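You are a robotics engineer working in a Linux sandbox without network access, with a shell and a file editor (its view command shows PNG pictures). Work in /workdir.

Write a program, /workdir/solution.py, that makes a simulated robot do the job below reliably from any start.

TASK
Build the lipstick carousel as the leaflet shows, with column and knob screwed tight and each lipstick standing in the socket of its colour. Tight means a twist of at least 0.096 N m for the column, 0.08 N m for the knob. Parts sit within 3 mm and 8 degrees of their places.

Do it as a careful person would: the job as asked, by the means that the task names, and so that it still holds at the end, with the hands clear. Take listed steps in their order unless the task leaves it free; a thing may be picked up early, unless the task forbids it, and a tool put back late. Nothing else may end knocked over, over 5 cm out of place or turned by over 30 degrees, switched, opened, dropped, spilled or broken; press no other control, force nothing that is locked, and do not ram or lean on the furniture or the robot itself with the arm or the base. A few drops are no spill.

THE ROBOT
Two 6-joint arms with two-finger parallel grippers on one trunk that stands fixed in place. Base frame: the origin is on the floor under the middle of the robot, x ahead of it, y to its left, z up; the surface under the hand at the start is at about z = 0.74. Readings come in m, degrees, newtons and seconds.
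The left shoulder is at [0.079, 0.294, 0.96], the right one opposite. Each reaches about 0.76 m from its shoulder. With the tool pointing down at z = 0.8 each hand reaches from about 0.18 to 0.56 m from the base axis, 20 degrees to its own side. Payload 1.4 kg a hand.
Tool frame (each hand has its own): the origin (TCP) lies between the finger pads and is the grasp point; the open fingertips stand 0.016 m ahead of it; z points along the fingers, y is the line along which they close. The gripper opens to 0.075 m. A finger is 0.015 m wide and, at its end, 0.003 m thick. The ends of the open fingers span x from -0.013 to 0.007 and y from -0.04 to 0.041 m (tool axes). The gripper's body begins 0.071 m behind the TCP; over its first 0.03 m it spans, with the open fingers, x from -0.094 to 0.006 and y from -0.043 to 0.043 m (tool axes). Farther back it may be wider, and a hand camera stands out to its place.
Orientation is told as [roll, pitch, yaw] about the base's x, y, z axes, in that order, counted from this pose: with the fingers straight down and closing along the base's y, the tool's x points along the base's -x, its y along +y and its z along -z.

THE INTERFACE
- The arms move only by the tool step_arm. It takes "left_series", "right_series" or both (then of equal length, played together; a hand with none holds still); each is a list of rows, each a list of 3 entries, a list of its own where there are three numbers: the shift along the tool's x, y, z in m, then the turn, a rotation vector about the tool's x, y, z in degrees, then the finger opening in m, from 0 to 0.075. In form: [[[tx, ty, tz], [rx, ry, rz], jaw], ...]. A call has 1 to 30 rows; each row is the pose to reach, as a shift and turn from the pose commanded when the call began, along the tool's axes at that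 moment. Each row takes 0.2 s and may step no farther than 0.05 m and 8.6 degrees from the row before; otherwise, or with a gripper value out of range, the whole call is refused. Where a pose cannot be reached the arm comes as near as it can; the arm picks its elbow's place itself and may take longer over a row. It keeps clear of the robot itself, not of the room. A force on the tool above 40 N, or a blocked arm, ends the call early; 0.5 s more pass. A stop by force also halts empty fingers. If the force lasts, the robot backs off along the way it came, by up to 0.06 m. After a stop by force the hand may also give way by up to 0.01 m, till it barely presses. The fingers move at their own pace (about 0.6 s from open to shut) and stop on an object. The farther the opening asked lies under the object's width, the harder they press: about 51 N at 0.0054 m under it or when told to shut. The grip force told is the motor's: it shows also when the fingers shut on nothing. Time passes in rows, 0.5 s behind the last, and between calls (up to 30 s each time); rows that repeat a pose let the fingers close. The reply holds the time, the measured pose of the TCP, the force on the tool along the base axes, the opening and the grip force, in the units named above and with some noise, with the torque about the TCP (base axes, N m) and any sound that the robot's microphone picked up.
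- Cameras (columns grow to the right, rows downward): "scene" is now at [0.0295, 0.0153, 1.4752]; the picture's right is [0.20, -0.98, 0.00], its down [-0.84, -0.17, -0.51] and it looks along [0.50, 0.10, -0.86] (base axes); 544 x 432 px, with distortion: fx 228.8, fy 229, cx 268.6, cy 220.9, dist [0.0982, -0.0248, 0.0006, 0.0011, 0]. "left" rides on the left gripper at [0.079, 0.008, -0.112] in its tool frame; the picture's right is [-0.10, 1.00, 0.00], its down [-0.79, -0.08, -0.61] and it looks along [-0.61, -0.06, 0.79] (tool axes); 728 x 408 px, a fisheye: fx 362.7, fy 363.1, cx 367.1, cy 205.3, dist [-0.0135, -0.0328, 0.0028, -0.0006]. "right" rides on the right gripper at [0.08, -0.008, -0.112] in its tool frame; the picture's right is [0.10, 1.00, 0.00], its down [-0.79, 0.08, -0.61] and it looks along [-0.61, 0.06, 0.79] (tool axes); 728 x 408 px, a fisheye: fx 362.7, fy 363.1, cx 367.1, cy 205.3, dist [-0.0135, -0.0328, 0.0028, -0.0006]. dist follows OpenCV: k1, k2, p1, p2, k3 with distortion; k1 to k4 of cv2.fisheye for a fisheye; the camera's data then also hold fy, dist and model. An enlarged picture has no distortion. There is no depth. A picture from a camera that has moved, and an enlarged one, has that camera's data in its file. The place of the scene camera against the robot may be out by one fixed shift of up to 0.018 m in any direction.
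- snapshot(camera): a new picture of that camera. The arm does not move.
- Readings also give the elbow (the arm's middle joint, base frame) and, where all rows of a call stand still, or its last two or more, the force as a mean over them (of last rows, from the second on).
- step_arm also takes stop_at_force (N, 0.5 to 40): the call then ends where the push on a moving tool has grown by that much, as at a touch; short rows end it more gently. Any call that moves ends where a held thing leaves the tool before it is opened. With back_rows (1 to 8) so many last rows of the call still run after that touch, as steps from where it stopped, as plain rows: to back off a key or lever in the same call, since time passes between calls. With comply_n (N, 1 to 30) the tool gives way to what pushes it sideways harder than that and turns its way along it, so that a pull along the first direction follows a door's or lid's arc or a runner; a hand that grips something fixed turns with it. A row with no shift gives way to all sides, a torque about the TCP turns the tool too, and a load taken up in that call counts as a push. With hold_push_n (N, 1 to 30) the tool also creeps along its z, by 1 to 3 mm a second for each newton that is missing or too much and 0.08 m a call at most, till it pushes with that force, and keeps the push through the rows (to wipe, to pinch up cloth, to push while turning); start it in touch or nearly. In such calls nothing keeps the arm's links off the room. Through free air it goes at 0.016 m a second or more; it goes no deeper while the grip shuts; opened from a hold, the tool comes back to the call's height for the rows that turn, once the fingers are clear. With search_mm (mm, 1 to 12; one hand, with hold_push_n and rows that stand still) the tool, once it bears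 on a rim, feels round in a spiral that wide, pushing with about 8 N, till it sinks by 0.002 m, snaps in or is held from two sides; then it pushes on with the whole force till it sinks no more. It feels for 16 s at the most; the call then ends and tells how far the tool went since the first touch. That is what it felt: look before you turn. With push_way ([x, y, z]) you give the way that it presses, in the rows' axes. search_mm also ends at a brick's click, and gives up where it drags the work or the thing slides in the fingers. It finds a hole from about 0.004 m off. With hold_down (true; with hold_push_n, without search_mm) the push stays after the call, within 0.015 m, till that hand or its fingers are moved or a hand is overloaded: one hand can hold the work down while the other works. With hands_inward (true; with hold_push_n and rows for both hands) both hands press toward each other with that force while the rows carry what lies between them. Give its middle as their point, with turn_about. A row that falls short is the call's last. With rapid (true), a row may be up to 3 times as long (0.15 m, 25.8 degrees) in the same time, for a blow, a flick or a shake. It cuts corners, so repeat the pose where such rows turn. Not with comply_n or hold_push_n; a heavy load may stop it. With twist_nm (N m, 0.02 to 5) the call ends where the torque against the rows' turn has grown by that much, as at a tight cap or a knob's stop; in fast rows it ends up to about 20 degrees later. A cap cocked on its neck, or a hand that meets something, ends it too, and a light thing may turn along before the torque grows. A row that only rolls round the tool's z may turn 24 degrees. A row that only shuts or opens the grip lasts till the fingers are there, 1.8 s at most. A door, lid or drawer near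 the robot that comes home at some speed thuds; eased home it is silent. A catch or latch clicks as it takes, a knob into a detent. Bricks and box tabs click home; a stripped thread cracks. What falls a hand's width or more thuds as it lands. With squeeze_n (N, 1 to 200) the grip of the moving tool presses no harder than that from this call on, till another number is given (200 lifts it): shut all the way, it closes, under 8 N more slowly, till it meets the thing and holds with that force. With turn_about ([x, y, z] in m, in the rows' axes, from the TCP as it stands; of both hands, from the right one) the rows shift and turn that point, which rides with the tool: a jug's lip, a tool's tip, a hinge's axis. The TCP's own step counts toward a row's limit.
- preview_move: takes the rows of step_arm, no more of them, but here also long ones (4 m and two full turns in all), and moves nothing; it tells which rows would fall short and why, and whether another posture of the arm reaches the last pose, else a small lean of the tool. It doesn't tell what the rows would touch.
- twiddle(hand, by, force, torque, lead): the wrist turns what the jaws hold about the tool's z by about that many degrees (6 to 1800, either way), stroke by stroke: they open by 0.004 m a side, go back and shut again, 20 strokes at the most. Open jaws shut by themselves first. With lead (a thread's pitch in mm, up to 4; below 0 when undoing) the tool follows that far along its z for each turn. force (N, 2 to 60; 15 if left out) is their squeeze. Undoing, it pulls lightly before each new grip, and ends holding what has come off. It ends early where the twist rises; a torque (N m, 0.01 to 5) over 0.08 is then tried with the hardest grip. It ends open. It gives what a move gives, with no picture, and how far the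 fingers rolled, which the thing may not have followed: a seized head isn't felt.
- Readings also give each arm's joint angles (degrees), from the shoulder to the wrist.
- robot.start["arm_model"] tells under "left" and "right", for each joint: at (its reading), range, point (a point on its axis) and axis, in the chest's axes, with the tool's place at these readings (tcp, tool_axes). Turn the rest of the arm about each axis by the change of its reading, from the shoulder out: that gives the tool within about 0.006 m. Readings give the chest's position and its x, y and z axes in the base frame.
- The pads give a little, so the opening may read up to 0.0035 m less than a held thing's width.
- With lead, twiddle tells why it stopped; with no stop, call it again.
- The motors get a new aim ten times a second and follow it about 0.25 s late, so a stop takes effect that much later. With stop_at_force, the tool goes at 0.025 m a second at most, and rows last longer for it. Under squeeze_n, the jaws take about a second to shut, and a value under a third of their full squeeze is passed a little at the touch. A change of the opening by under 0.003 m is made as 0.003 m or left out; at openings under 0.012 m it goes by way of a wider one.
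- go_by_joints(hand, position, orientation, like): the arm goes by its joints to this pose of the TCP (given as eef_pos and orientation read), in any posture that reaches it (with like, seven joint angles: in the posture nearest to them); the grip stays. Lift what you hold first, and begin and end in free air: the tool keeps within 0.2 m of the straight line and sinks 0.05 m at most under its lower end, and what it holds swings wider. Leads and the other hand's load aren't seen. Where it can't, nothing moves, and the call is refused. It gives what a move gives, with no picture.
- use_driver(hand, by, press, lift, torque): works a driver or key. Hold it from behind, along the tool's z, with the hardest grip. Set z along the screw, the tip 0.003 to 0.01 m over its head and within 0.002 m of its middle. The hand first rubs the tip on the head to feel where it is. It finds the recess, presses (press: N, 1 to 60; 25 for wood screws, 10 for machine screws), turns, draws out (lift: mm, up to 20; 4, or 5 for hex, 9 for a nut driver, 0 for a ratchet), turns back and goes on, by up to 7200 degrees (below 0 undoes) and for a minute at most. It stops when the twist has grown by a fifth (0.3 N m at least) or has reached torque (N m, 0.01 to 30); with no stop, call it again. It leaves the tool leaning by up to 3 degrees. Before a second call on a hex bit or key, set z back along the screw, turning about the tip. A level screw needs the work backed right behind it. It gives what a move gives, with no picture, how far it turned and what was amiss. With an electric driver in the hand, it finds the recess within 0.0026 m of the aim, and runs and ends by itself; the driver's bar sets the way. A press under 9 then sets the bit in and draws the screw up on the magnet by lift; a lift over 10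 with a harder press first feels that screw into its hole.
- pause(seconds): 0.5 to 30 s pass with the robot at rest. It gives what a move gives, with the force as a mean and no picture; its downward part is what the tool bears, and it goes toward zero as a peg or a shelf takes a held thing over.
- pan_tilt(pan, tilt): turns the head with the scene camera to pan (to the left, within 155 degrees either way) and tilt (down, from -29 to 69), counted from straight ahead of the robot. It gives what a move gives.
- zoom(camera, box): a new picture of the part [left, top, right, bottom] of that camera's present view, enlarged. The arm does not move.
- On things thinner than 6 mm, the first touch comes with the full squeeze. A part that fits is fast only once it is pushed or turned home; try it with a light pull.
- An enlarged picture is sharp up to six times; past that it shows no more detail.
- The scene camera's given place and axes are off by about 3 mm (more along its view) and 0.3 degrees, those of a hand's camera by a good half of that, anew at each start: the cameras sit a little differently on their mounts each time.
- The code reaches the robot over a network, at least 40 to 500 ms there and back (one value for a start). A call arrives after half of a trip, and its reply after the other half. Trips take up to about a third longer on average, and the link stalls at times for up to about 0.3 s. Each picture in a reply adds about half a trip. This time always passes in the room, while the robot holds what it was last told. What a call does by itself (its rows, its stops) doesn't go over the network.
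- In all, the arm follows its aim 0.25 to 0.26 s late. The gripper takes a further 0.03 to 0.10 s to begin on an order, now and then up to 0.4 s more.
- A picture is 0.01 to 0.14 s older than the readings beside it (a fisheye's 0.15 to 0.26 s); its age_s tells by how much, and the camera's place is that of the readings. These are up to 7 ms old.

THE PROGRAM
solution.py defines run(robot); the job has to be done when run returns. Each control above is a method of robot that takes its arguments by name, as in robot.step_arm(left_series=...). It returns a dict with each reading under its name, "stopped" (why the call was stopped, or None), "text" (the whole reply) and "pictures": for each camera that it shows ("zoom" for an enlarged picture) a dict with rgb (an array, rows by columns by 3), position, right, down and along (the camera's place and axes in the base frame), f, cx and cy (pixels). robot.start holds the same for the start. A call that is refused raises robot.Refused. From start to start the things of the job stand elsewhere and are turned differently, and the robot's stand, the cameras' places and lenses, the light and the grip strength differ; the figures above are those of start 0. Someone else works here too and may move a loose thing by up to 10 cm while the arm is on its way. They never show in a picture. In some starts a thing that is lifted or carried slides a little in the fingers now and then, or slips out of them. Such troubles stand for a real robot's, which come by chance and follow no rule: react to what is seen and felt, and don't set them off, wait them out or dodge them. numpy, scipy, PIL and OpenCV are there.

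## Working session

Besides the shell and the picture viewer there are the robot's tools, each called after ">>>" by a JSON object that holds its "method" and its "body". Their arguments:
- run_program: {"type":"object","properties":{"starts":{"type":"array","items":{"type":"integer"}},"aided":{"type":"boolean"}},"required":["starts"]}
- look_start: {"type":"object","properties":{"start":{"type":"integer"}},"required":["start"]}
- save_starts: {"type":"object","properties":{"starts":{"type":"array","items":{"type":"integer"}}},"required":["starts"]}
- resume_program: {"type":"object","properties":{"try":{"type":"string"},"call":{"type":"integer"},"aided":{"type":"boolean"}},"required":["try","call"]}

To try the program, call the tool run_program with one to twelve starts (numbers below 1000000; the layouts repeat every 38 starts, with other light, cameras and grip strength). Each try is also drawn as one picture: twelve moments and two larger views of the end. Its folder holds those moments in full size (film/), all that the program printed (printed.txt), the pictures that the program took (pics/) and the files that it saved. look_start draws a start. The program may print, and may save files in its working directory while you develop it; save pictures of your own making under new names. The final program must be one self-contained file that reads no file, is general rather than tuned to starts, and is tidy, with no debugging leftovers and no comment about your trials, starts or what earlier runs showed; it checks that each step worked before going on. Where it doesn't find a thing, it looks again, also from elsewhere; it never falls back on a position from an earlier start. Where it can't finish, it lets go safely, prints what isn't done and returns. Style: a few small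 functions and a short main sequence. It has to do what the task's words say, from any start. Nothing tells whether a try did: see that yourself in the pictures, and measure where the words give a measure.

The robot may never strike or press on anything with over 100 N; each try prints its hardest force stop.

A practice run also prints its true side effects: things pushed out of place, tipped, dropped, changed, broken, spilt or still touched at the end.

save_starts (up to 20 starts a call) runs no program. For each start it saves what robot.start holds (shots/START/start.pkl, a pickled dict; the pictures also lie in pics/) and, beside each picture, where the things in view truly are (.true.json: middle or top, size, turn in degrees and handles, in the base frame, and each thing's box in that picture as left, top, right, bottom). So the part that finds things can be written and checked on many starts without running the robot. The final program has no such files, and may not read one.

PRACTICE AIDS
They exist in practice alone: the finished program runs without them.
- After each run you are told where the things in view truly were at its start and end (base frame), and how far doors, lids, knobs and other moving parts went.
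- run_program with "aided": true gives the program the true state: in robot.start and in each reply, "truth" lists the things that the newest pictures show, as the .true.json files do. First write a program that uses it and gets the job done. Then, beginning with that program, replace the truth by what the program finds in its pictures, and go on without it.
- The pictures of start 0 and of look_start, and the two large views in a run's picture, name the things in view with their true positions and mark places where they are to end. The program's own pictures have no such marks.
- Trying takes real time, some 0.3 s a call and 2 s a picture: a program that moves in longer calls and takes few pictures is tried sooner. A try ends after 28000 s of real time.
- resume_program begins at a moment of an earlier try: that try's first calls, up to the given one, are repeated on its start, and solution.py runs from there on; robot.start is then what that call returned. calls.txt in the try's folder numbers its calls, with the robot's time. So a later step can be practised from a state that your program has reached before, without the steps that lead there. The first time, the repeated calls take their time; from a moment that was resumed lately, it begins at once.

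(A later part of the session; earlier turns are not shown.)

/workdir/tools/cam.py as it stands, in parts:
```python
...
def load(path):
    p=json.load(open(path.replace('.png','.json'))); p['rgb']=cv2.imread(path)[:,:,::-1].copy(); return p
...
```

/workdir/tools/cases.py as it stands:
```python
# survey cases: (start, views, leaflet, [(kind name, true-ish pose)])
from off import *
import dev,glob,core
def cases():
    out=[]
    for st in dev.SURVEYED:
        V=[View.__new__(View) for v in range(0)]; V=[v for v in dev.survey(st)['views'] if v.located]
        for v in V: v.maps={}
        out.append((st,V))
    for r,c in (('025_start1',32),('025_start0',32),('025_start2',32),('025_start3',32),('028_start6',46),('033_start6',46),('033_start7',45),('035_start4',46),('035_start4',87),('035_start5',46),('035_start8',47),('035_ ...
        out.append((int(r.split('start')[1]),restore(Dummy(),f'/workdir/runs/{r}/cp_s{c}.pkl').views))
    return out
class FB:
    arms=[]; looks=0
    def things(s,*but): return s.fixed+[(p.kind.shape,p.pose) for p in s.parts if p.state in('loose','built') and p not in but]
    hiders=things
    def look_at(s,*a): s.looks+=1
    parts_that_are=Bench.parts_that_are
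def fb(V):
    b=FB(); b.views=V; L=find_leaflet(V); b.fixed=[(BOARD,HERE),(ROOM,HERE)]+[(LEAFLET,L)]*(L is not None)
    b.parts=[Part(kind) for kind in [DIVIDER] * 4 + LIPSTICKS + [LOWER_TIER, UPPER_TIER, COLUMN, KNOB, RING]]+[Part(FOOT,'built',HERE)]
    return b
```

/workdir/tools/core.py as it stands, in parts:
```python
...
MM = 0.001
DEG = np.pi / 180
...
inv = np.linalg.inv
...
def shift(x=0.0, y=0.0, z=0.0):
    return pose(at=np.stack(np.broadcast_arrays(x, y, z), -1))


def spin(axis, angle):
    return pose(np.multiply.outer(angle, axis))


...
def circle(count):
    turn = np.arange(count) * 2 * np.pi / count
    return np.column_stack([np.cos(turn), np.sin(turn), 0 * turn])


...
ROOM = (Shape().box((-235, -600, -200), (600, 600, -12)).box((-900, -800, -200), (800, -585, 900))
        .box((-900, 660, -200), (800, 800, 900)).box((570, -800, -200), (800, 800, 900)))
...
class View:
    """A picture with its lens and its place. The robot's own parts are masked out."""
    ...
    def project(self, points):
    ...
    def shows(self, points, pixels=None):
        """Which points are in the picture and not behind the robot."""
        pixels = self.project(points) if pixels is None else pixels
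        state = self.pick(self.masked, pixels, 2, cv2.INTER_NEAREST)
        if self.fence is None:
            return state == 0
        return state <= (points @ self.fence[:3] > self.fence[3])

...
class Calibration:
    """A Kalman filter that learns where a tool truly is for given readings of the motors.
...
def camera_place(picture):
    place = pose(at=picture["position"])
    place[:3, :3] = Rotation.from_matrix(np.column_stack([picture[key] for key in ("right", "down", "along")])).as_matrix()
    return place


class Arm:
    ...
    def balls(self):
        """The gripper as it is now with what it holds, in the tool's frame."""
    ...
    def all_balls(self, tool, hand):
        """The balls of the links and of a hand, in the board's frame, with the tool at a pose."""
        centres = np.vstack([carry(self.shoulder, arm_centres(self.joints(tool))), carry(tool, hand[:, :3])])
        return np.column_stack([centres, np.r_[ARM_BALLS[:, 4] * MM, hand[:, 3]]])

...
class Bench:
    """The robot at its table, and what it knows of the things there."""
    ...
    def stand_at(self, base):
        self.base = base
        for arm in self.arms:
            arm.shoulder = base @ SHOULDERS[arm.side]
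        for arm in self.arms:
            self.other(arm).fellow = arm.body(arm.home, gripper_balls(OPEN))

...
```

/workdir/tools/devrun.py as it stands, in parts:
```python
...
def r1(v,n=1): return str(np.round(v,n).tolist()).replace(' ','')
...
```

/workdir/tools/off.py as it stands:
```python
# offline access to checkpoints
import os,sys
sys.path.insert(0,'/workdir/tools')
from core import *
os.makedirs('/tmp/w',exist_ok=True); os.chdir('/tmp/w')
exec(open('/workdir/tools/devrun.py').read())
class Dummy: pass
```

View /workdir/view/a.png

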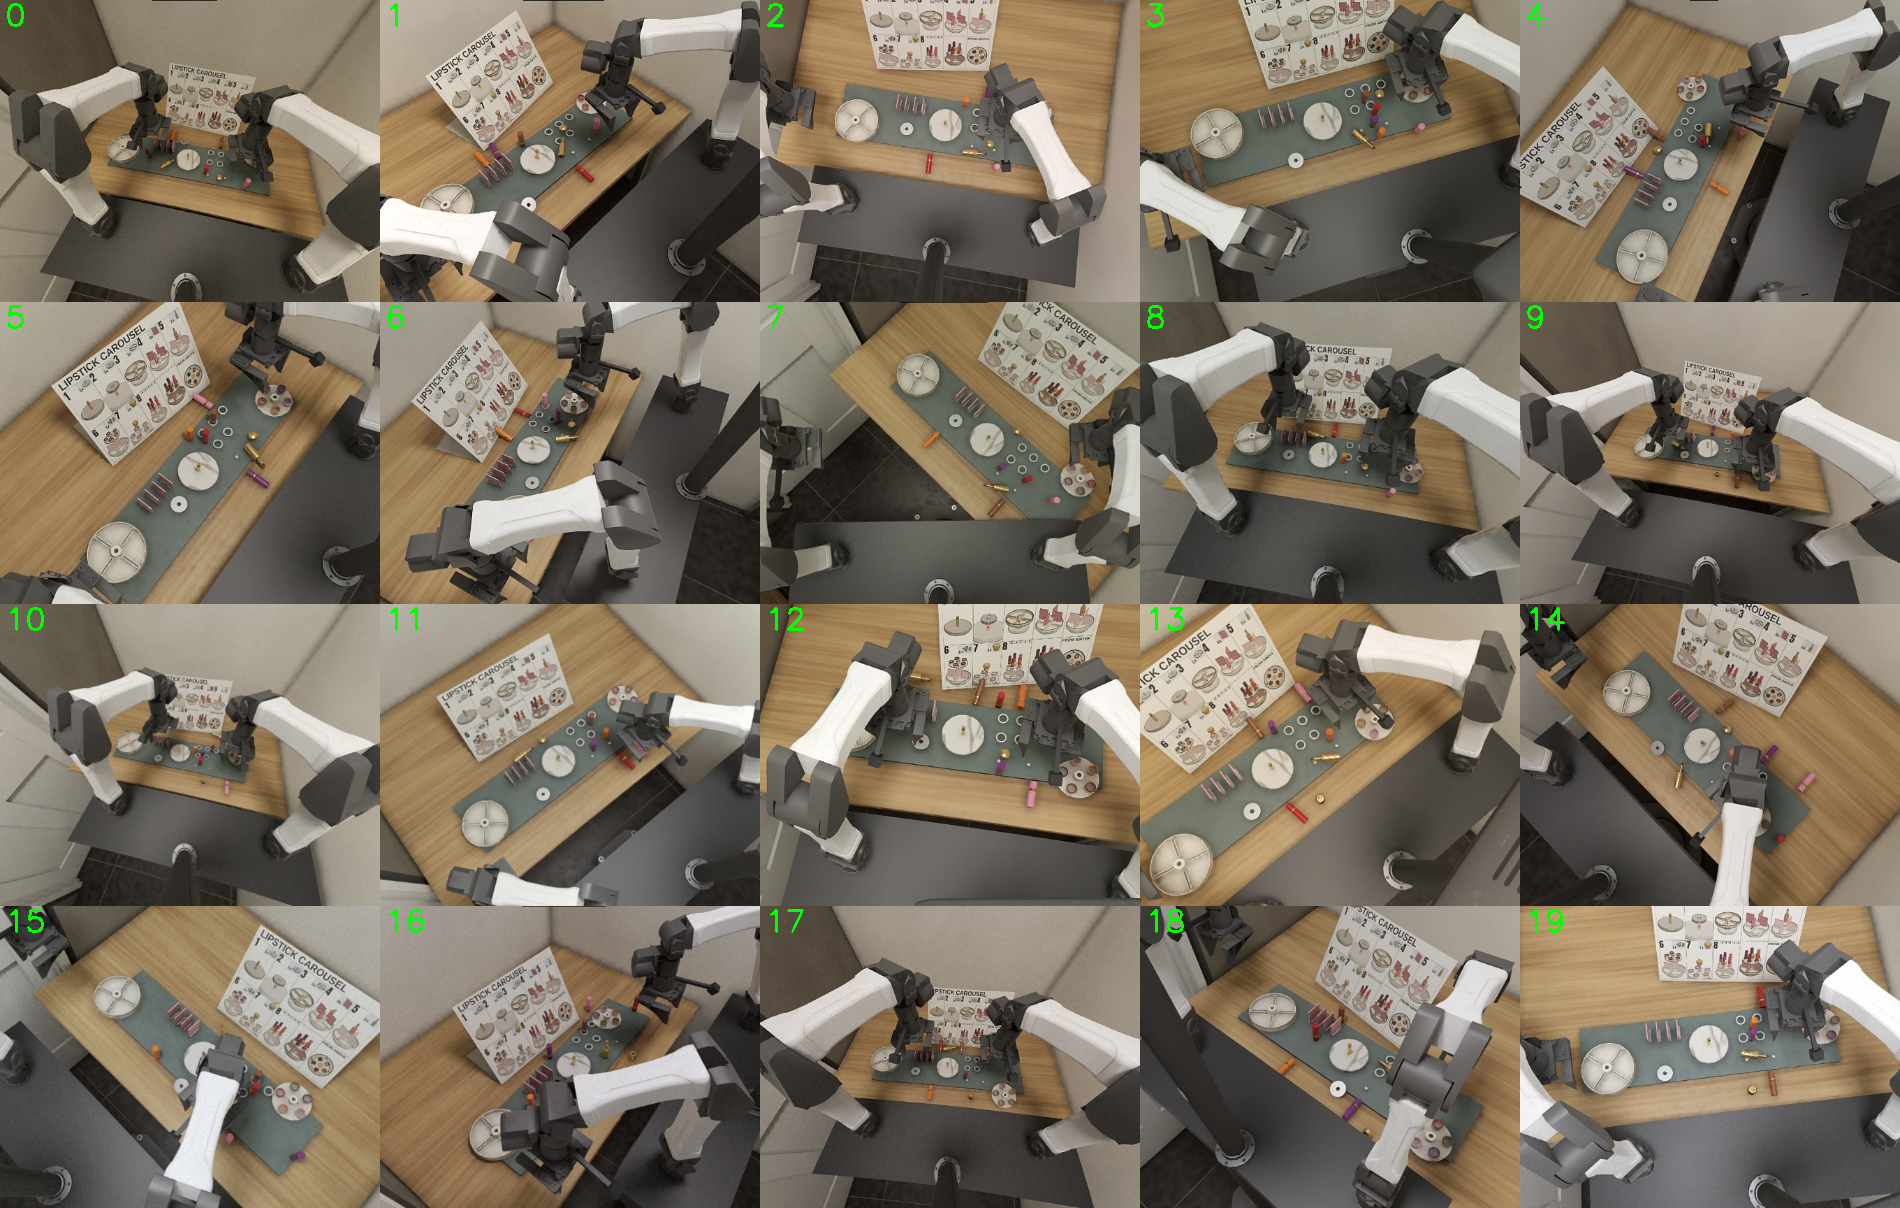

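```bash
cd /workdir; export PYTHONPATH=$PYTHONPATH:/workdir/tools OMP_NUM_THREADS=1; cat > /tmp/a.py <<'E'
from off import *
import pickle
ims=[]
for k in range(20):
    s=pickle.load(open(f'/workdir/shots/{k}/start.pkl','rb'))
    T=json.load(open(f'/workdir/shots/{k}/pics/000_scene.true.json'))
    T=T if isinstance(T,list) else T.get('things',T)
    o=[o for o in T if o['name']=='carousel foot'][0]
    TB=shift(*o['centre'][:2],.752)@spin(Z,(o['yaw']+90)*DEG)
    R=Dummy(); R.start=s; b=Bench(R); b.stand_at(inv(TB))
    a=b.arms[0]; a.calibration=Calibration(a.shoulder)
    B=a.all_balls(a.tool,a.balls()); H=a.all_balls(a.home,a.balls())
    c=b.arms[1]; c.calibration=Calibration(c.shoulder)
    B2=c.all_balls(c.tool,c.balls()); H2=c.all_balls(c.home,c.balls())
    i=(B[:,1]+B[:,3]).argmax(); j=(H[:,1]+H[:,3]).argmax()
    print(k,round(o['yaw']+90),'start',r1((B[i,:3]+B[i,3]*Y)/MM,0),'home',r1((H[j,:3]+H[j,3]*Y)/MM,0),'right',round((B2[:,1]-B2[:,3]).min()/MM),round((H2[:,1]-H2[:,3]).min()/MM))
    if k in(0,8,9,7,15,11):
        p=s['pictures']['scene']; v=View(p,b.base@camera_place(p)); im=cv2.resize(p['rgb'][...,::-1],None,fx=1.2,fy=1.2).copy()
        for y,col in((600,(0,255,0)),(660,(0,0,255))):
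            for A,Bb in(((570,y,-12),(570,y,500)),((-230,y,-12),(570,y,-12)),((-900,y,-752),(570,y,-752))):
                P=np.linspace(A,Bb,40)*MM; px=v.project(P)*1.2
                for q in px[v.shows(P)]: cv2.circle(im,tuple(q.astype(int)),1,col,-1)
        ims.append(cv2.resize(im,(650,518)))
cv2.imwrite('/workdir/view/a.png',np.vstack([np.hstack(ims[:3]),np.hstack(ims[3:])]))
E
python /tmp/a.py
```

```text
0 0 start [-292.0,240.0,465.0] home [-131.0,278.0,383.0] right -406 -458
1 0 start [-130.0,482.0,300.0] home [-181.0,328.0,383.0] right -362 -408
2 0 start [-30.0,481.0,300.0] home [-81.0,328.0,383.0] right -355 -408
3 0 start [-74.0,425.0,349.0] home [-81.0,228.0,383.0] right -447 -508
4 0 start [-131.0,481.0,300.0] home [-181.0,328.0,383.0] right -358 -408
5 0 start [-8.0,494.0,299.0] home [-81.0,378.0,383.0] right -333 -358
6 0 start [-133.0,485.0,299.0] home [-181.0,329.0,383.0] right -355 -409
7 -45 start [-433.0,390.0,326.0] home [-468.0,287.0,383.0] right -384 -476
8 0 start [-272.0,236.0,314.0] home [-81.0,278.0,383.0] right -406 -458
9 0 start [-347.0,242.0,466.0] home [-181.0,278.0,383.0] right -406 -458
10 0 start [-324.0,188.0,314.0] home [-131.0,228.0,383.0] right -454 -508
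11 0 start [-202.0,460.0,301.0] home [-231.0,278.0,383.0] right -402 -458
12 0 start [-312.0,249.0,469.0] home [-131.0,279.0,383.0] right -397 -459
13 0 start [-47.0,450.0,301.0] home [-81.0,279.0,383.0] right -408 -459
14 0 start [-100.0,453.0,301.0] home [-131.0,278.0,383.0] right -402 -458
15 0 start [-117.0,509.0,334.0] home [-181.0,378.0,383.0] right -314 -358
16 0 start [-165.0,422.0,302.0] home [-181.0,228.0,383.0] right -449 -508
17 0 start [-283.0,283.0,316.0] home [-81.0,328.0,383.0] right -363 -408
18 0 start [-1.0,477.0,300.0] home [-81.0,379.0,383.0] right -334 -359
19 0 start [-46.0,450.0,301.0] home [-81.0,278.0,383.0] right -400 -458
```

View /workdir/view/a.png

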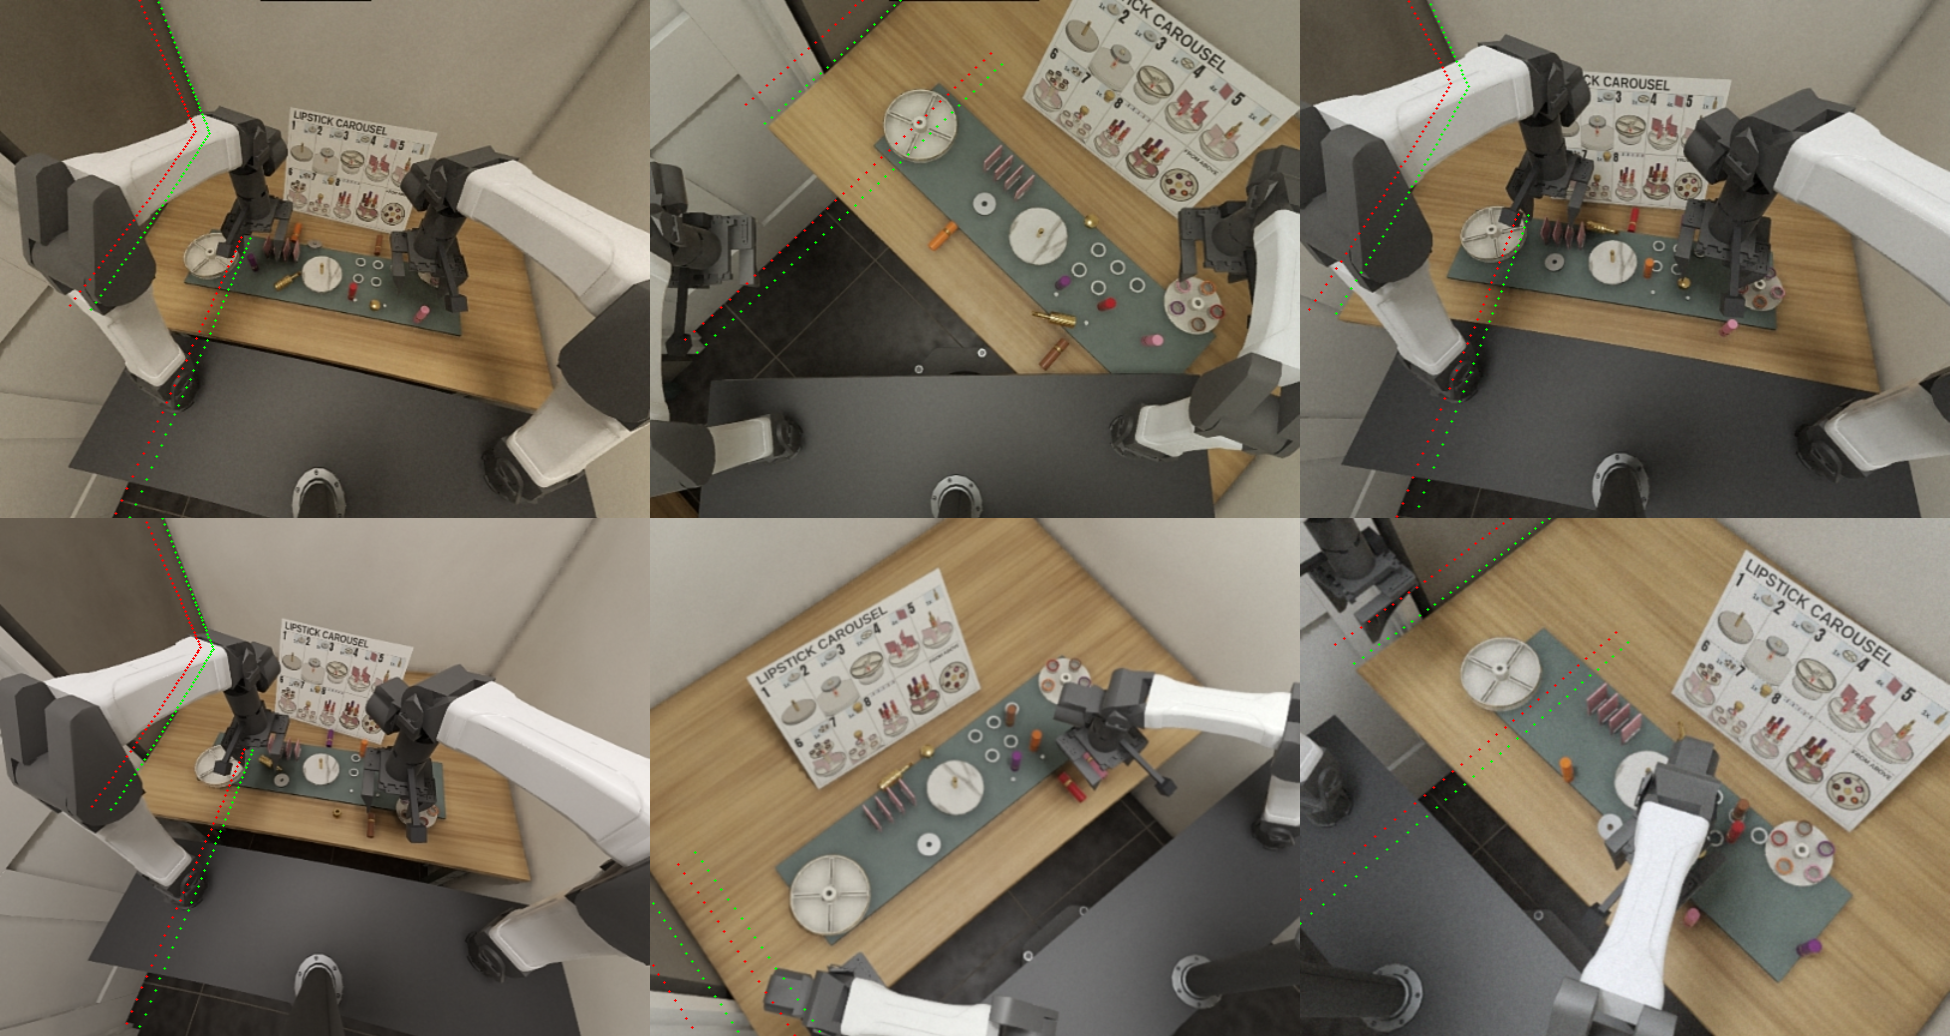

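```bash
cd /workdir; grep -H "^   stopped" runs/03[3-7]*/log.txt | grep -v "037_start12" | cut -c1-150 | head -20; grep -c SHORT runs/03[5-7]*/log.txt; cat tools/plansim.py; cat tools/layouts.py; cat tools/xinj.py
```

```text
runs/035_start4/log.txt:0
runs/035_start5/log.txt:102
runs/035_start8/log.txt:0
runs/036_start10/log.txt:0
runs/036_start11/log.txt:0
runs/036_start8/log.txt:1
runs/036_start9/log.txt:0
runs/037_start12/log.txt:0
runs/037_start13/log.txt:0
runs/037_start14/log.txt:0
runs/037_start15/log.txt:2
# planning-level simulation: ideal arms, no pictures.  plansim.py layout[:baselayout] ...
import sys,os,pickle,time
sys.path.insert(0,'/workdir/tools')
exec(open('/workdir/tools/core.py').read())
R0=np.diag([-1.,1,-1])
LAY=pickle.load(open('/workdir/view/layouts.pkl','rb'))
KINDS={k.name:k for k in [FOOT,RING,LOWER_TIER,UPPER_TIER,DIVIDER,COLUMN,KNOB]+LIPSTICKS}
def r1(v,n=0): return str(np.round(v,n).tolist()).replace(' ','').replace('.0','')
def tilt(T): return round(np.degrees(np.arccos(np.clip(-T[2,2],-1,1))))
class Mock:
    class Refused(Exception): pass
    def __init__(s):
        s.start=pickle.load(open('/workdir/shots/0/start.pkl','rb')); s.T={}; s.w={'left':.075,'right':.075}; s.t=0
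        for h in s.w:
            T=pose(at=s.start[h+'_eef_pos']); T[:3,:3]=Rotation.from_euler('xyz',s.start[h+'_orientation'],degrees=True).as_matrix()@R0; s.T[h]=T
    def step_arm(s,**kw):
        for h,a in zip(s.T,s.b.arms):
            rows=kw.get(h+'_series')
            if rows: s.T[h]=s.T[h]@pose(np.radians(rows[-1][1]),rows[-1][0]); s.w[h]=rows[-1][2] or a.span-.001; s.t+=0.2*len(rows)+0.8
        r=dict(stopped=None,clock=s.t,text='')
        for h,T in s.T.items():
            r[h+'_eef_pos']=T[:3,3].tolist(); r[h+'_orientation']=Rotation.from_matrix(T[:3,:3]@R0).as_euler('xyz',degrees=True).tolist(); r[h+'_gripper_width']=s.w[h]; r[h+'_torque']=[0,0,0]
        return r
def look(b,arm):
    v=type('V',(),dict(place=arm.tool@arm.mount,located=True,arm=arm)); b.views=b.views[-23:]+[v]; return v
Bench.look=look; Calibration.PLAY=1e-6
def see_part(b,p,*a): p.state='loose'; return 1
def see_grip(*a): pass
def follow_carousel(*a): return True
def find_lost(b):
    for p in b.parts_that_are('lost'): p.state='loose'
def read_collars(b): b.sockets=dict(zip(LIPSTICKS,RANDOM.permutation(SOCKETS)*MM))
def wind_down(arm,part,way,rows): part.pose=shift(z=TIGHT[part.kind]-part.pose[2,3])@part.pose
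def turn(arm,way,*a): arm.settle(way[0],1.5*MM); return 1
class Fit0(Fit):
    def __init__(s,shape,guess,*a,**k): s.pose=guess; s.share=0
Fit=Fit0
OUT=[]
def wrap(name,before=None,after=None):
    f=globals()[name]
    @functools.wraps(f)
    def g(*a):
        before and before(*a)
        try: r=f(*a)
        except Trouble as e:
            if not getattr(e,'told',0): e.told=1; OUT.append(f'!!{name}:{e}')
            raise
        after and after(r,*a); return r
    globals()[name]=g
wrap('take',lambda b,p,m,*x:OUT.append(f'{p.kind.name[:3]}{m.arm.side[0].upper()}{m.merit:.1f}'))
wrap('advance',None,lambda r,b,p:r or OUT.append(f'NOWAY({p.kind.name} {r1(p.middle/MM)})'))
wrap('move_aside',None,lambda r,b,p:OUT.append('<aside' if r else f'NOASIDE({p.kind.name} {r1(p.middle/MM)})'))
for n in('put','screw','build_in','check','free_hands'): wrap(n)
def make(st,base=None):
    m=Mock(); b=m.b=Bench(m); B,leaf,parts=LAY[st]
    for a in b.arms: a.follow([a.q,HOME])
    b.stand_at(LAY[st if base is None else base][0]); b.leaflet=(LEAFLET,leaf)
    for a in b.arms: a.calibration=Calibration(a.shoulder)
    for p,(n,T,flat) in zip(b.parts,parts): p.state,p.pose,p.flat,p.new='loose',T.copy(),flat,True
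    return b
def play(b,first=0,stop=99):
    try:
        for s in steps_for(b)[first:stop]:
            for k in range(3):
                try: free_hands(b); find_lost(b); s[0](b,*s[1:]); break
                except Trouble:
                    if k==2: raise
        return 'OK'
    except Trouble as e: return f'FAIL {e}'
if __name__=='__main__':
  for a in sys.argv[1:]:
    t=time.process_time(); OUT.clear(); b=make(*map(int,a.split(':'))); r=play(b)
    print(a,r,f'cpu {time.process_time()-t:.0f}',' '.join(o for o in OUT if not(o[3:4] in 'LR' and o[4:5] in '-0' and float(o[4:])>-2.5)),'| takes',sum(o[3:4] in 'LR' and o[4:5] in '-0' for o in OUT),flush=True)
# gathers layouts (board pose, leaflet, part poses) from surveys into view/layouts.pkl
from cases import *
import cam,glob
P='/workdir/view/layouts.pkl'; out=pickle.load(open(P,'rb')) if os.path.exists(P) else {}
for d in sorted(glob.glob('/workdir/runs/0[3-9]*')):
    st=int(d.split('start')[1])%38
    for f in sorted(glob.glob(d+'/cp_[0-9]*.pkl'),key=lambda f:int(f.split('cp_')[1][:-4]))[:4]:
        if st in out: break
        b=restore(Dummy(),f)
        if all(p.state=='loose' for p in b.parts[:-1]): out[st]=(b.base,b.leaflet[1],[(p.kind.name,p.pose,p.flat) for p in b.parts[:-1]])
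for st in dev.SURVEYED+[1]:
    if st in out: continue
    V=[v for v in dev.survey(st)['views'] if v.located] if st!=1 else restore(Dummy(),'/workdir/runs/025_start1/cp_s32.pkl').views
    for v in V: v.maps={}
    b=fb(V); search(b,TABLE_SPACE,True)
    for p in b.parts_that_are('lost'):
        f=best_fit(b,p,Hull(V,*TABLE_SPACE,b.things())); p.pose,p.flat=f.pose,f.flat; print(st,p.kind.name,f.share,r1(p.middle/MM,0))
    out[st]=(inv(cam.board(st)),b.fixed[2][1],[(p.kind.name,p.pose,p.flat) for p in b.parts[:-1]])
pickle.dump(out,open(P,'wb')); print(sorted(out))
for st in sorted(out):
    L=out[st][1]; print(st,r1(inv(out[st][0])[:2,3],2),'leaf',r1(L[:2,3]/MM,0),round(np.degrees(np.arctan2(-L[0,1],L[1,1]))))
PLAN={12:dict(slips=[('lipstick',2)]),13:dict(slips=[('lipstick',4)]),14:dict(slips=[('lipstick',3)]),15:dict(slips=[('knob',1)]),17:dict(slips=[('lipstick',5)]),18:dict(slips=[('upper',1)]),19:dict(slips=[('column',1)])}
def run(robot):
    n=start_number(robot); b=Bench(Spy(robot)); log('start',n,PLAN.get(n)); inject(b,seed=n or 0,**PLAN.get(n,{})); carry_on(b)
```

```bash
cd /workdir; export PYTHONPATH=$PYTHONPATH:/workdir/tools OMP_NUM_THREADS=1
cat src/35_finding.py; cat src/10_geometry.py
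```

```text
# ---------------------------------------------------------------- finding the parts

FLIP = spin(X, np.pi)
STANDING = HERE[None]
BOTH_WAYS = np.array([HERE, FLIP])
ROUND = 10


def lying(radius, count=24):
    return shift(z=radius * MM) @ spin(Z, np.arange(count) * 2 * np.pi / count) @ spin(Y, np.pi / 2)


class Kind:
    """A kind of part: its shape and colour, and its postures, the ways it may lie on a flat top.

    A turn by period degrees leaves it the same. twins are turns about its middle that leave its
    outline much the same, and marks are the coloured patches that tell them apart. leans are the
    ways it may tip within the play of a slot, and ends the ways up that it may be used.
    """

    def __init__(self, name, shape, colour, postures, period=ROUND, twins=STANDING, marks=(), leans=STANDING,
                 ends=STANDING):
        self.name, self.shape, self.colour, self.skin, self.period = name, shape, colour, shape.skin(), period
        self.middle, self.size = shift(z=shape.high[2] / 2), norm(shape.high - shape.low) / 2
        self.postures = [pose(at=carry(lies, self.middle[:3, 3]) * [-1, -1, 0]) @ lies for lies in postures]
        self.twins, self.ends = (self.middle @ some @ inv(self.middle) for some in (twins, ends))
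        self.marks, self.leans = marks, leans
        points = RANDOM.uniform(shape.low - 12 * MM, shape.high + 12 * MM, (20000, 3))
        depth = shape.distance(points)
        self.inside = points[depth < 0][:80]
        self.outside = points[(depth > 7 * MM) & (norm(points[:, :2], axis=1) > shape.high[0])][:60]

    def alike(self, T):
        """The poses that cannot be told from this one."""
        if self.period == ROUND:
            T = frame(T[:3, 2], T[:3, 3], Z)
        return np.concatenate(T @ self.ends[:, None] @ turns(360, self.period))

    def doubt(self, T, move, flat=False):
        """The covariance of a pose whose outside may be off by so much."""
        scale = np.array([0.03, 0.03, 1]) if flat else 1
        to_origin = repivot(T[:3, 3] - (T @ self.middle)[:3, 3])
        return to_origin @ spread(scale * move / self.size, move * np.where(flat, [1, 1, 0.08], 1)) @ to_origin.T


class Part:
    """A part that is "lost", "missing" after a search, "loose", "held" or "built" in.

    It is flat if it lies on a level top, and new if it has only just been found there.
    """

    def __init__(self, kind, state="lost", pose=None):
        self.kind, self.state, self.pose = kind, state, pose
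        self.flat, self.new, self.alarms = False, False, 0

    @property
    def middle(self):
        return (self.pose @ self.kind.middle)[:3, 3]


class Hull:
    """For each cell of a space over the table, how well the views agree that it has a colour."""

    STEP = 4 * MM

    def __init__(self, views, low, high, things):
        axes = [np.arange(a, b, self.STEP, np.float32) for a, b in zip(low, high)]
        self.low, self.size, self.cells = np.array(low), [len(axis) for axis in axes], grid(*axes)
        self.views, self.count, self.free = [], np.full(len(self.cells), 0.5, np.float32), True
        for view in views:
            near = np.flatnonzero(norm(self.cells - view.place[:3, 3].astype(np.float32), axis=1) < 0.42)
            pixels = view.project(self.cells[near]).astype(np.float32)
            shown = view.shows(self.cells[near], pixels)
            self.views.append((view, near[shown], pixels[shown]))
            self.count[near[shown]] += 1
        self.seen = self.count.reshape(self.size) > 1
        self.clear(things)

    def clear(self, things):
        """Leaves out the cells that known things fill."""
        self.free &= clearance(self.cells, things, 3 * MM).reshape(self.size) > 2 * MM

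    def glow(self, colour):
        glow = np.full(len(self.cells), 0.2, np.float32)
        for view, cells, pixels in self.views:
            glow[cells] += view.pick(view.likeness(colour), pixels)
        return (glow / self.count).reshape(self.size)

    def guesses(self, kind):
        """For each likely place of a kind of part, the poses that best fill the cells of its
        colour there, each with whether it lies flat. Places on the table come first."""
        glow = self.glow(kind.colour)
        unexplained = glow * self.free

        def score(poses):
            inside, outside = (ndimage.map_coordinates(
                cells, np.moveaxis((carry(poses, points) - self.low) / self.STEP, -1, 0), order=1).mean(-1)
                for cells, points in ((unexplained, kind.inside), (glow, kind.outside)))
            return inside - 0.8 * outside

        strength = ndimage.uniform_filter((unexplained * self.seen)[:, :, :12].max(2), 5)[::2, ::2]
        best = np.argsort(-strength, None)[:min(8000 // sum(map(len, kind.postures)), 9 + (strength > 0.2).sum())]
        x, y = np.array(np.unravel_index(best, strength.shape)) * 2 * self.STEP + self.low[:2, None]
        beyond = beyond_board(x, y)
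        spots = np.vstack([shift(x, y, 0)[beyond < 5 * MM], shift(x, y, TABLE)[beyond > 0]])[:, None]
        tries = [spots @ lies for lies in kind.postures]
        scores = [score(some) for some in tries]
        for spot in peaks(spots[:, 0, :3, 3], np.hstack(scores).max(1), 5, 25 * MM):
            near = norm((spots - spots[spot])[:, 0, :3, 3], axis=1) < 20 * MM
            seeds = [some[near].reshape(-1, 4, 4)[marks[near].argmax()] for some, marks in zip(tries, scores)]
            seeds = np.array([climb(score, seed, kind.doubt(seed, 4 * MM, True), 5, 150) for seed in seeds])
            best = seeds[score(seeds).argmax()]
            yield [(seed, True) for seed in seeds] + [(climb(score, best, kind.doubt(best, 7 * MM), count=200), False)]
        strength = ndimage.uniform_filter(unexplained * self.seen, 4).ravel()
        for cell in self.cells[peaks(self.cells, strength, 4, 25 * MM)]:
            seeds = pose(Rotation.random(600, RANDOM).as_rotvec(), RANDOM.normal(cell, kind.size / 4, (600, 3))) @ inv(kind.middle)
            yield [(climb(score, seed, kind.doubt(seed, 5 * MM), count=200), False) for seed in seeds[np.argsort(-score(seeds))[:3]]]


def best_views(views, kind, T, count=5):
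    """The nearest of the views that show most of a part."""
    middle = (T @ kind.middle)[:3, 3]
    shown = [view for view in views if view.shows(carry(T, kind.inside)).mean() > 0.5]
    return sorted(shown, key=lambda view: view.pixel_size(middle))[:count]


def colour_share(kind, T, views, hiders):
    """How well the views have a part's colour where it would be in sight; 1 if hardly any would be."""
    points, matches = carry(T, kind.inside), []
    for view in views:
        shown = points[view.shows(points)]
        shown = shown[in_sight(view.place[:3, 3], shown, hiders)]
        matches += list(view.pick(view.likeness(kind.colour), view.project(shown)))
    return np.mean(matches) if len(matches) > 40 else 1


def is_gone(part, view, hiders):
    """Whether a view that should show a part plainly lacks its edges, or most of them and its colour."""
    kind, T = part.kind, part.pose
    fit = Fit(kind.shape, T, kind.doubt(T, 1.5 * MM, part.flat), [view], hiders, 3 * MM, slop=0.3 * MM)
    if view.located and fit.total > 50 and fit.share < 0.28:
        return True
    return fit.share < 0.38 and colour_share(kind, T, [view], hiders) < 0.12


def overlaps(kind, T, things):
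    return (clearance(carry(T, kind.inside), things) < 0.5 * MM).mean() > 0.35


def fit_part(kind, guesses, views, hiders):
    """The best fit to several views from rough guesses at one place."""
    views, fits = best_views(views, kind, guesses[0][0]), []
    for guess, flat in guesses if views else ():
        for reach in (5 * MM, 3 * MM) if kind.marks else (5 * MM,):
            twins = guess @ kind.twins
            guess = twins[np.argmax(sum(agreement(view, kind.marks, twins) for view in views))]
            fit = Fit(kind.shape, guess, kind.doubt(guess, 4 * MM, flat), views, hiders, reach, slop=0.35 * MM)
            guess = fit.pose
        ways = unit(np.array([view.place[:3, 3] for view in views]) - fit.pose[:3, 3])
        afloat = 0 if flat and fit.share > 0.75 else abs(room_for(kind.skin, fit.pose, hiders))
        fit.flat, fit.colour = flat, colour_share(kind, fit.pose, views, hiders)
        fit.merit += fit.total * (0.06 * flat - max(afloat - 1.5 * MM, 0) / (12 * MM) - max(0.45 - fit.colour, 0))
        well_seen = cdist(ways, ways).max() > 0.4 and (len(views) > 3 or flat and fit.share > 0.7)
        fit.likely = well_seen and fit.share > 0.42 and fit.colour > 0.25 and not overlaps(kind, fit.pose, hiders)
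        fit.sure = fit.likely and afloat < 2.5 * MM and fit.colour > 0.38 and fit.share > 0.55
        fits.append(fit)
    return max(fits, key=lambda fit: fit.merit, default=None)


def find_part(kind, hull, views, hiders):
    """The best fit of a kind of part anywhere in a hull, or None."""
    fits = []
    for guesses in hull.guesses(kind):
        fits += filter(None, [fit_part(kind, guesses, views, hiders)])
        if fits and fits[-1].sure and fits[-1].share > 0.75:
            break
    return max(fits, key=lambda fit: fit.merit, default=None)


def slop_for(views):
    """By how much a shape's edges may miss those in so many views, which do not quite agree."""
    return (0.2 if len(views) == 1 else 0.33) * MM


def track(kind, guess, near, far, views, hiders, enough=0.65):
    """The fit within a near doubt of a guess or, if that is poor, a clearly better one from farther off."""
    slop = slop_for(views)
    fit = Fit(kind.shape, guess, near, views, hiders, 4 * MM, slop=slop)
    for doubt, count in ((far, 1500), (30 * far, 9000)):
        if fit.share > (enough if doubt is far else 0.35) or fit.total < 15:
            break
        poses = nudge(guess, RANDOM.multivariate_normal(np.zeros(6), doubt, count, method="cholesky"))
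        scores = sum(contrast(view, *fit.edges_in(view, hiders)[::2], poses) for view in views)
        starts = poses[peaks(carry(poses, kind.middle[:3, 3]), scores, 12, 2.5 * MM)]
        if kind.period != ROUND and kind.marks:
            starts = [twins[np.argmax(sum(agreement(view, kind.marks, twins) for view in views))]
                      for twins in starts[:, None] @ kind.twins]
        others = [Fit(kind.shape, start, near, views, hiders, 5 * MM, slop=slop) for start in starts]
        others = [other for other in others
                  if other.share > max(fit.share + 0.15, 0.5) and not overlaps(kind, other.pose, hiders)]
        fit = max([fit, *others], key=lambda fit: fit.merit)
    return fit


def find_leaflet(views):
    """The leaflet's pose, or None."""
    white = np.vstack([grid([6, 14], range(-200, 201, 20), [0]), grid(range(20, 290, 20), [-204, 204], [0])]) * MM
    wood = np.vstack([grid([-8, -20], range(-200, 201, 20), [0]), grid(range(0, 130, 10), [-218, 218], [0])]) * MM

    def score(poses):
        return sum(agreement(view, [(white, "white", 0.01), (wood, "wood", 0.01)], poses) for view in views)

    x, y, yaw = grid(np.arange(0.11, 0.3, 0.014), np.arange(-0.2, 0.21, 0.04), np.arange(-24, 25, 6) * DEG).T
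    guesses = shift(x, y) @ spin(Z, yaw) @ SLOPE
    doubt = spread([0.1 * DEG, 0.3 * DEG, 3 * DEG], [8 * MM, 20 * MM, 0.5 * MM])
    guess = climb(score, guesses[score(guesses).argmax()], doubt, count=150)
    fit = Fit(LEAFLET, guess, doubt, views, reach=10 * MM)
    return fit.pose if fit.share > 0.4 else None


def turns(stop, step):
    return spin(Z, np.arange(0, stop, step) * DEG)


SLOTS = np.vstack([radius * MM * circle(4) for radius in range(24, 68, 4)]) + 13 * MM * Z
COLLARS = (np.pad(SOCKETS, ((0, 0), (0, 1)))[:, None] + 12.2 * circle(16) + 21.5 * Z) * MM
FOOT = Kind("foot", make_foot(), "white", [STANDING])
RING = Kind("bearing ring", make_ring(), "white", [STANDING])
LOWER_TIER = Kind("lower tier", make_lower_tier(), "white", [STANDING], 90, turns(90, 1) @ spin(Z, -45 * DEG), [(SLOTS, "dark", 1)])
UPPER_TIER = Kind("upper tier", make_upper_tier(), "white", [STANDING], 72, turns(72, 1) @ spin(Z, -36 * DEG),
                  [(np.vstack(COLLARS), "vivid", 1)])
DIVIDER = Kind("divider", make_divider(), "rose", [turns(180, 15), lying(1.5, 12) @ spin(Z, np.pi / 2)], 180,
               leans=shift(z=5 * MM) @ spin(X, np.array([0, -5.7, 5.7]) * DEG) @ shift(z=-5 * MM), ends=BOTH_WAYS)
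COLUMN = Kind("column", make_column(), "gold", [STANDING, lying(12.5)])
KNOB = Kind("knob", make_knob(), "gold", [STANDING, shift(z=28 * MM) @ FLIP[None], lying(14, 12)])
LIPSTICKS = [Kind(colour + " lipstick", make_lipstick(colour), colour, [STANDING, lying(10)[:12]], ROUND, BOTH_WAYS,
                  [(10 * MM * circle(16) + 23 * MM * Z, colour, -1)]) for colour in ("red", "orange", "pink", "purple", "brown")]
"""Builds the lipstick carousel: ring, lower tier, dividers, column, upper tier, knob, lipsticks.

All places are 4x4 poses in the board's frame: the origin is where the post's axis meets the
board's top, x points away from the robot, z up. Lengths are in metres, angles in radians.
"""
import collections
import contextlib
import functools

import cv2
import numpy as np
from scipy import ndimage
from scipy.optimize import linear_sum_assignment
from scipy.sparse.csgraph import dijkstra
from scipy.spatial.distance import cdist
from scipy.spatial.transform import Rotation

MM = 0.001
DEG = np.pi / 180
X, Y, Z = np.eye(3)
HERE = np.eye(4)
RANDOM = np.random.default_rng(0)
inv = np.linalg.inv
norm = np.linalg.norm


# ---------------------------------------------------------------- poses

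def unit(v):
    return v / (norm(v, axis=-1, keepdims=True) + 1e-12)


def pose(turn=(0, 0, 0), at=(0, 0, 0)):
    """Poses from rotation vectors and places; stacks are allowed."""
    turn, at = np.broadcast_arrays(np.asarray(turn, float), np.asarray(at, float))
    T = np.tile(np.eye(4), turn.shape[:-1] + (1, 1))
    T[..., :3, :3] = Rotation.from_rotvec(turn.reshape(-1, 3).copy()).as_matrix().reshape(turn.shape + (3,))
    T[..., :3, 3] = at
    return T


def shift(x=0.0, y=0.0, z=0.0):
    return pose(at=np.stack(np.broadcast_arrays(x, y, z), -1))


def spin(axis, angle):
    return pose(np.multiply.outer(angle, axis))


def frame(z, at, x=X):
    """The pose at a place with this z axis and its x axis as near to the given one as may be."""
    z = unit(np.asarray(z, float))
    y = np.cross(z, x)
    y = unit(y if norm(y) > 1e-3 else np.cross(z, Y + Z / 2))
    T = pose(at=at)
    T[:3, :3] = np.column_stack([np.cross(y, z), y, z])
    return T


def carry(T, points):
    """Points moved by a pose, or by each pose of a stack."""
    points = np.asarray(points, float)
    at = T[..., :3, 3] if points.ndim == 1 else T[..., None, :3, 3]
    return points @ np.swapaxes(T[..., :3, :3], -1, -2) + at


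def nudge(T, twist):
    """A pose turned about its own origin by twist[:3] and shifted by twist[3:], in outer axes."""
    twist = np.asarray(twist, float)
    out = pose(twist[..., :3]) @ T
    out[..., :3, 3] = T[..., :3, 3] + twist[..., 3:]
    return out


def gap(A, B):
    """The twist that nudges A onto B."""
    turn = B[..., :3, :3] @ np.swapaxes(A[..., :3, :3], -1, -2)
    turn = Rotation.from_matrix(turn.reshape(-1, 3, 3)).as_rotvec().reshape(turn.shape[:-1])
    return np.concatenate([turn, B[..., :3, 3] - A[..., :3, 3]], -1)


def between(A, B, step, turn=6 * DEG):
    """Poses on the straight way from A to B, at most a step or a turn apart; B is the last."""
    twist = gap(A, B)
    count = int(np.ceil(max(norm(twist[:3]) / turn, norm(twist[3:]) / step, 1)))
    return nudge(A, np.outer(np.arange(1, count + 1) / count, twist))


def spread(turn, move, axes=np.eye(3)):
    """The covariance of a twist, from standard deviations about and along the given axes."""
    both = np.kron(np.eye(2), axes)
    return both @ np.diag(np.r_[np.ones(3) * turn, np.ones(3) * move] ** 2) @ both.T


def repivot(offset):
    """Maps a twist about one point to the same motion told about a point this much farther on."""
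    A = np.eye(6)
    A[3:, :3] = np.cross(offset, np.eye(3))
    return A


def grid(*axes):
    """All combinations of the given values, one in each row."""
    return np.stack(np.meshgrid(*axes, indexing="ij"), -1).reshape(-1, len(axes))


def circle(count):
    turn = np.arange(count) * 2 * np.pi / count
    return np.column_stack([np.cos(turn), np.sin(turn), 0 * turn])


class Trouble(Exception):
    """A step did not work out."""
```

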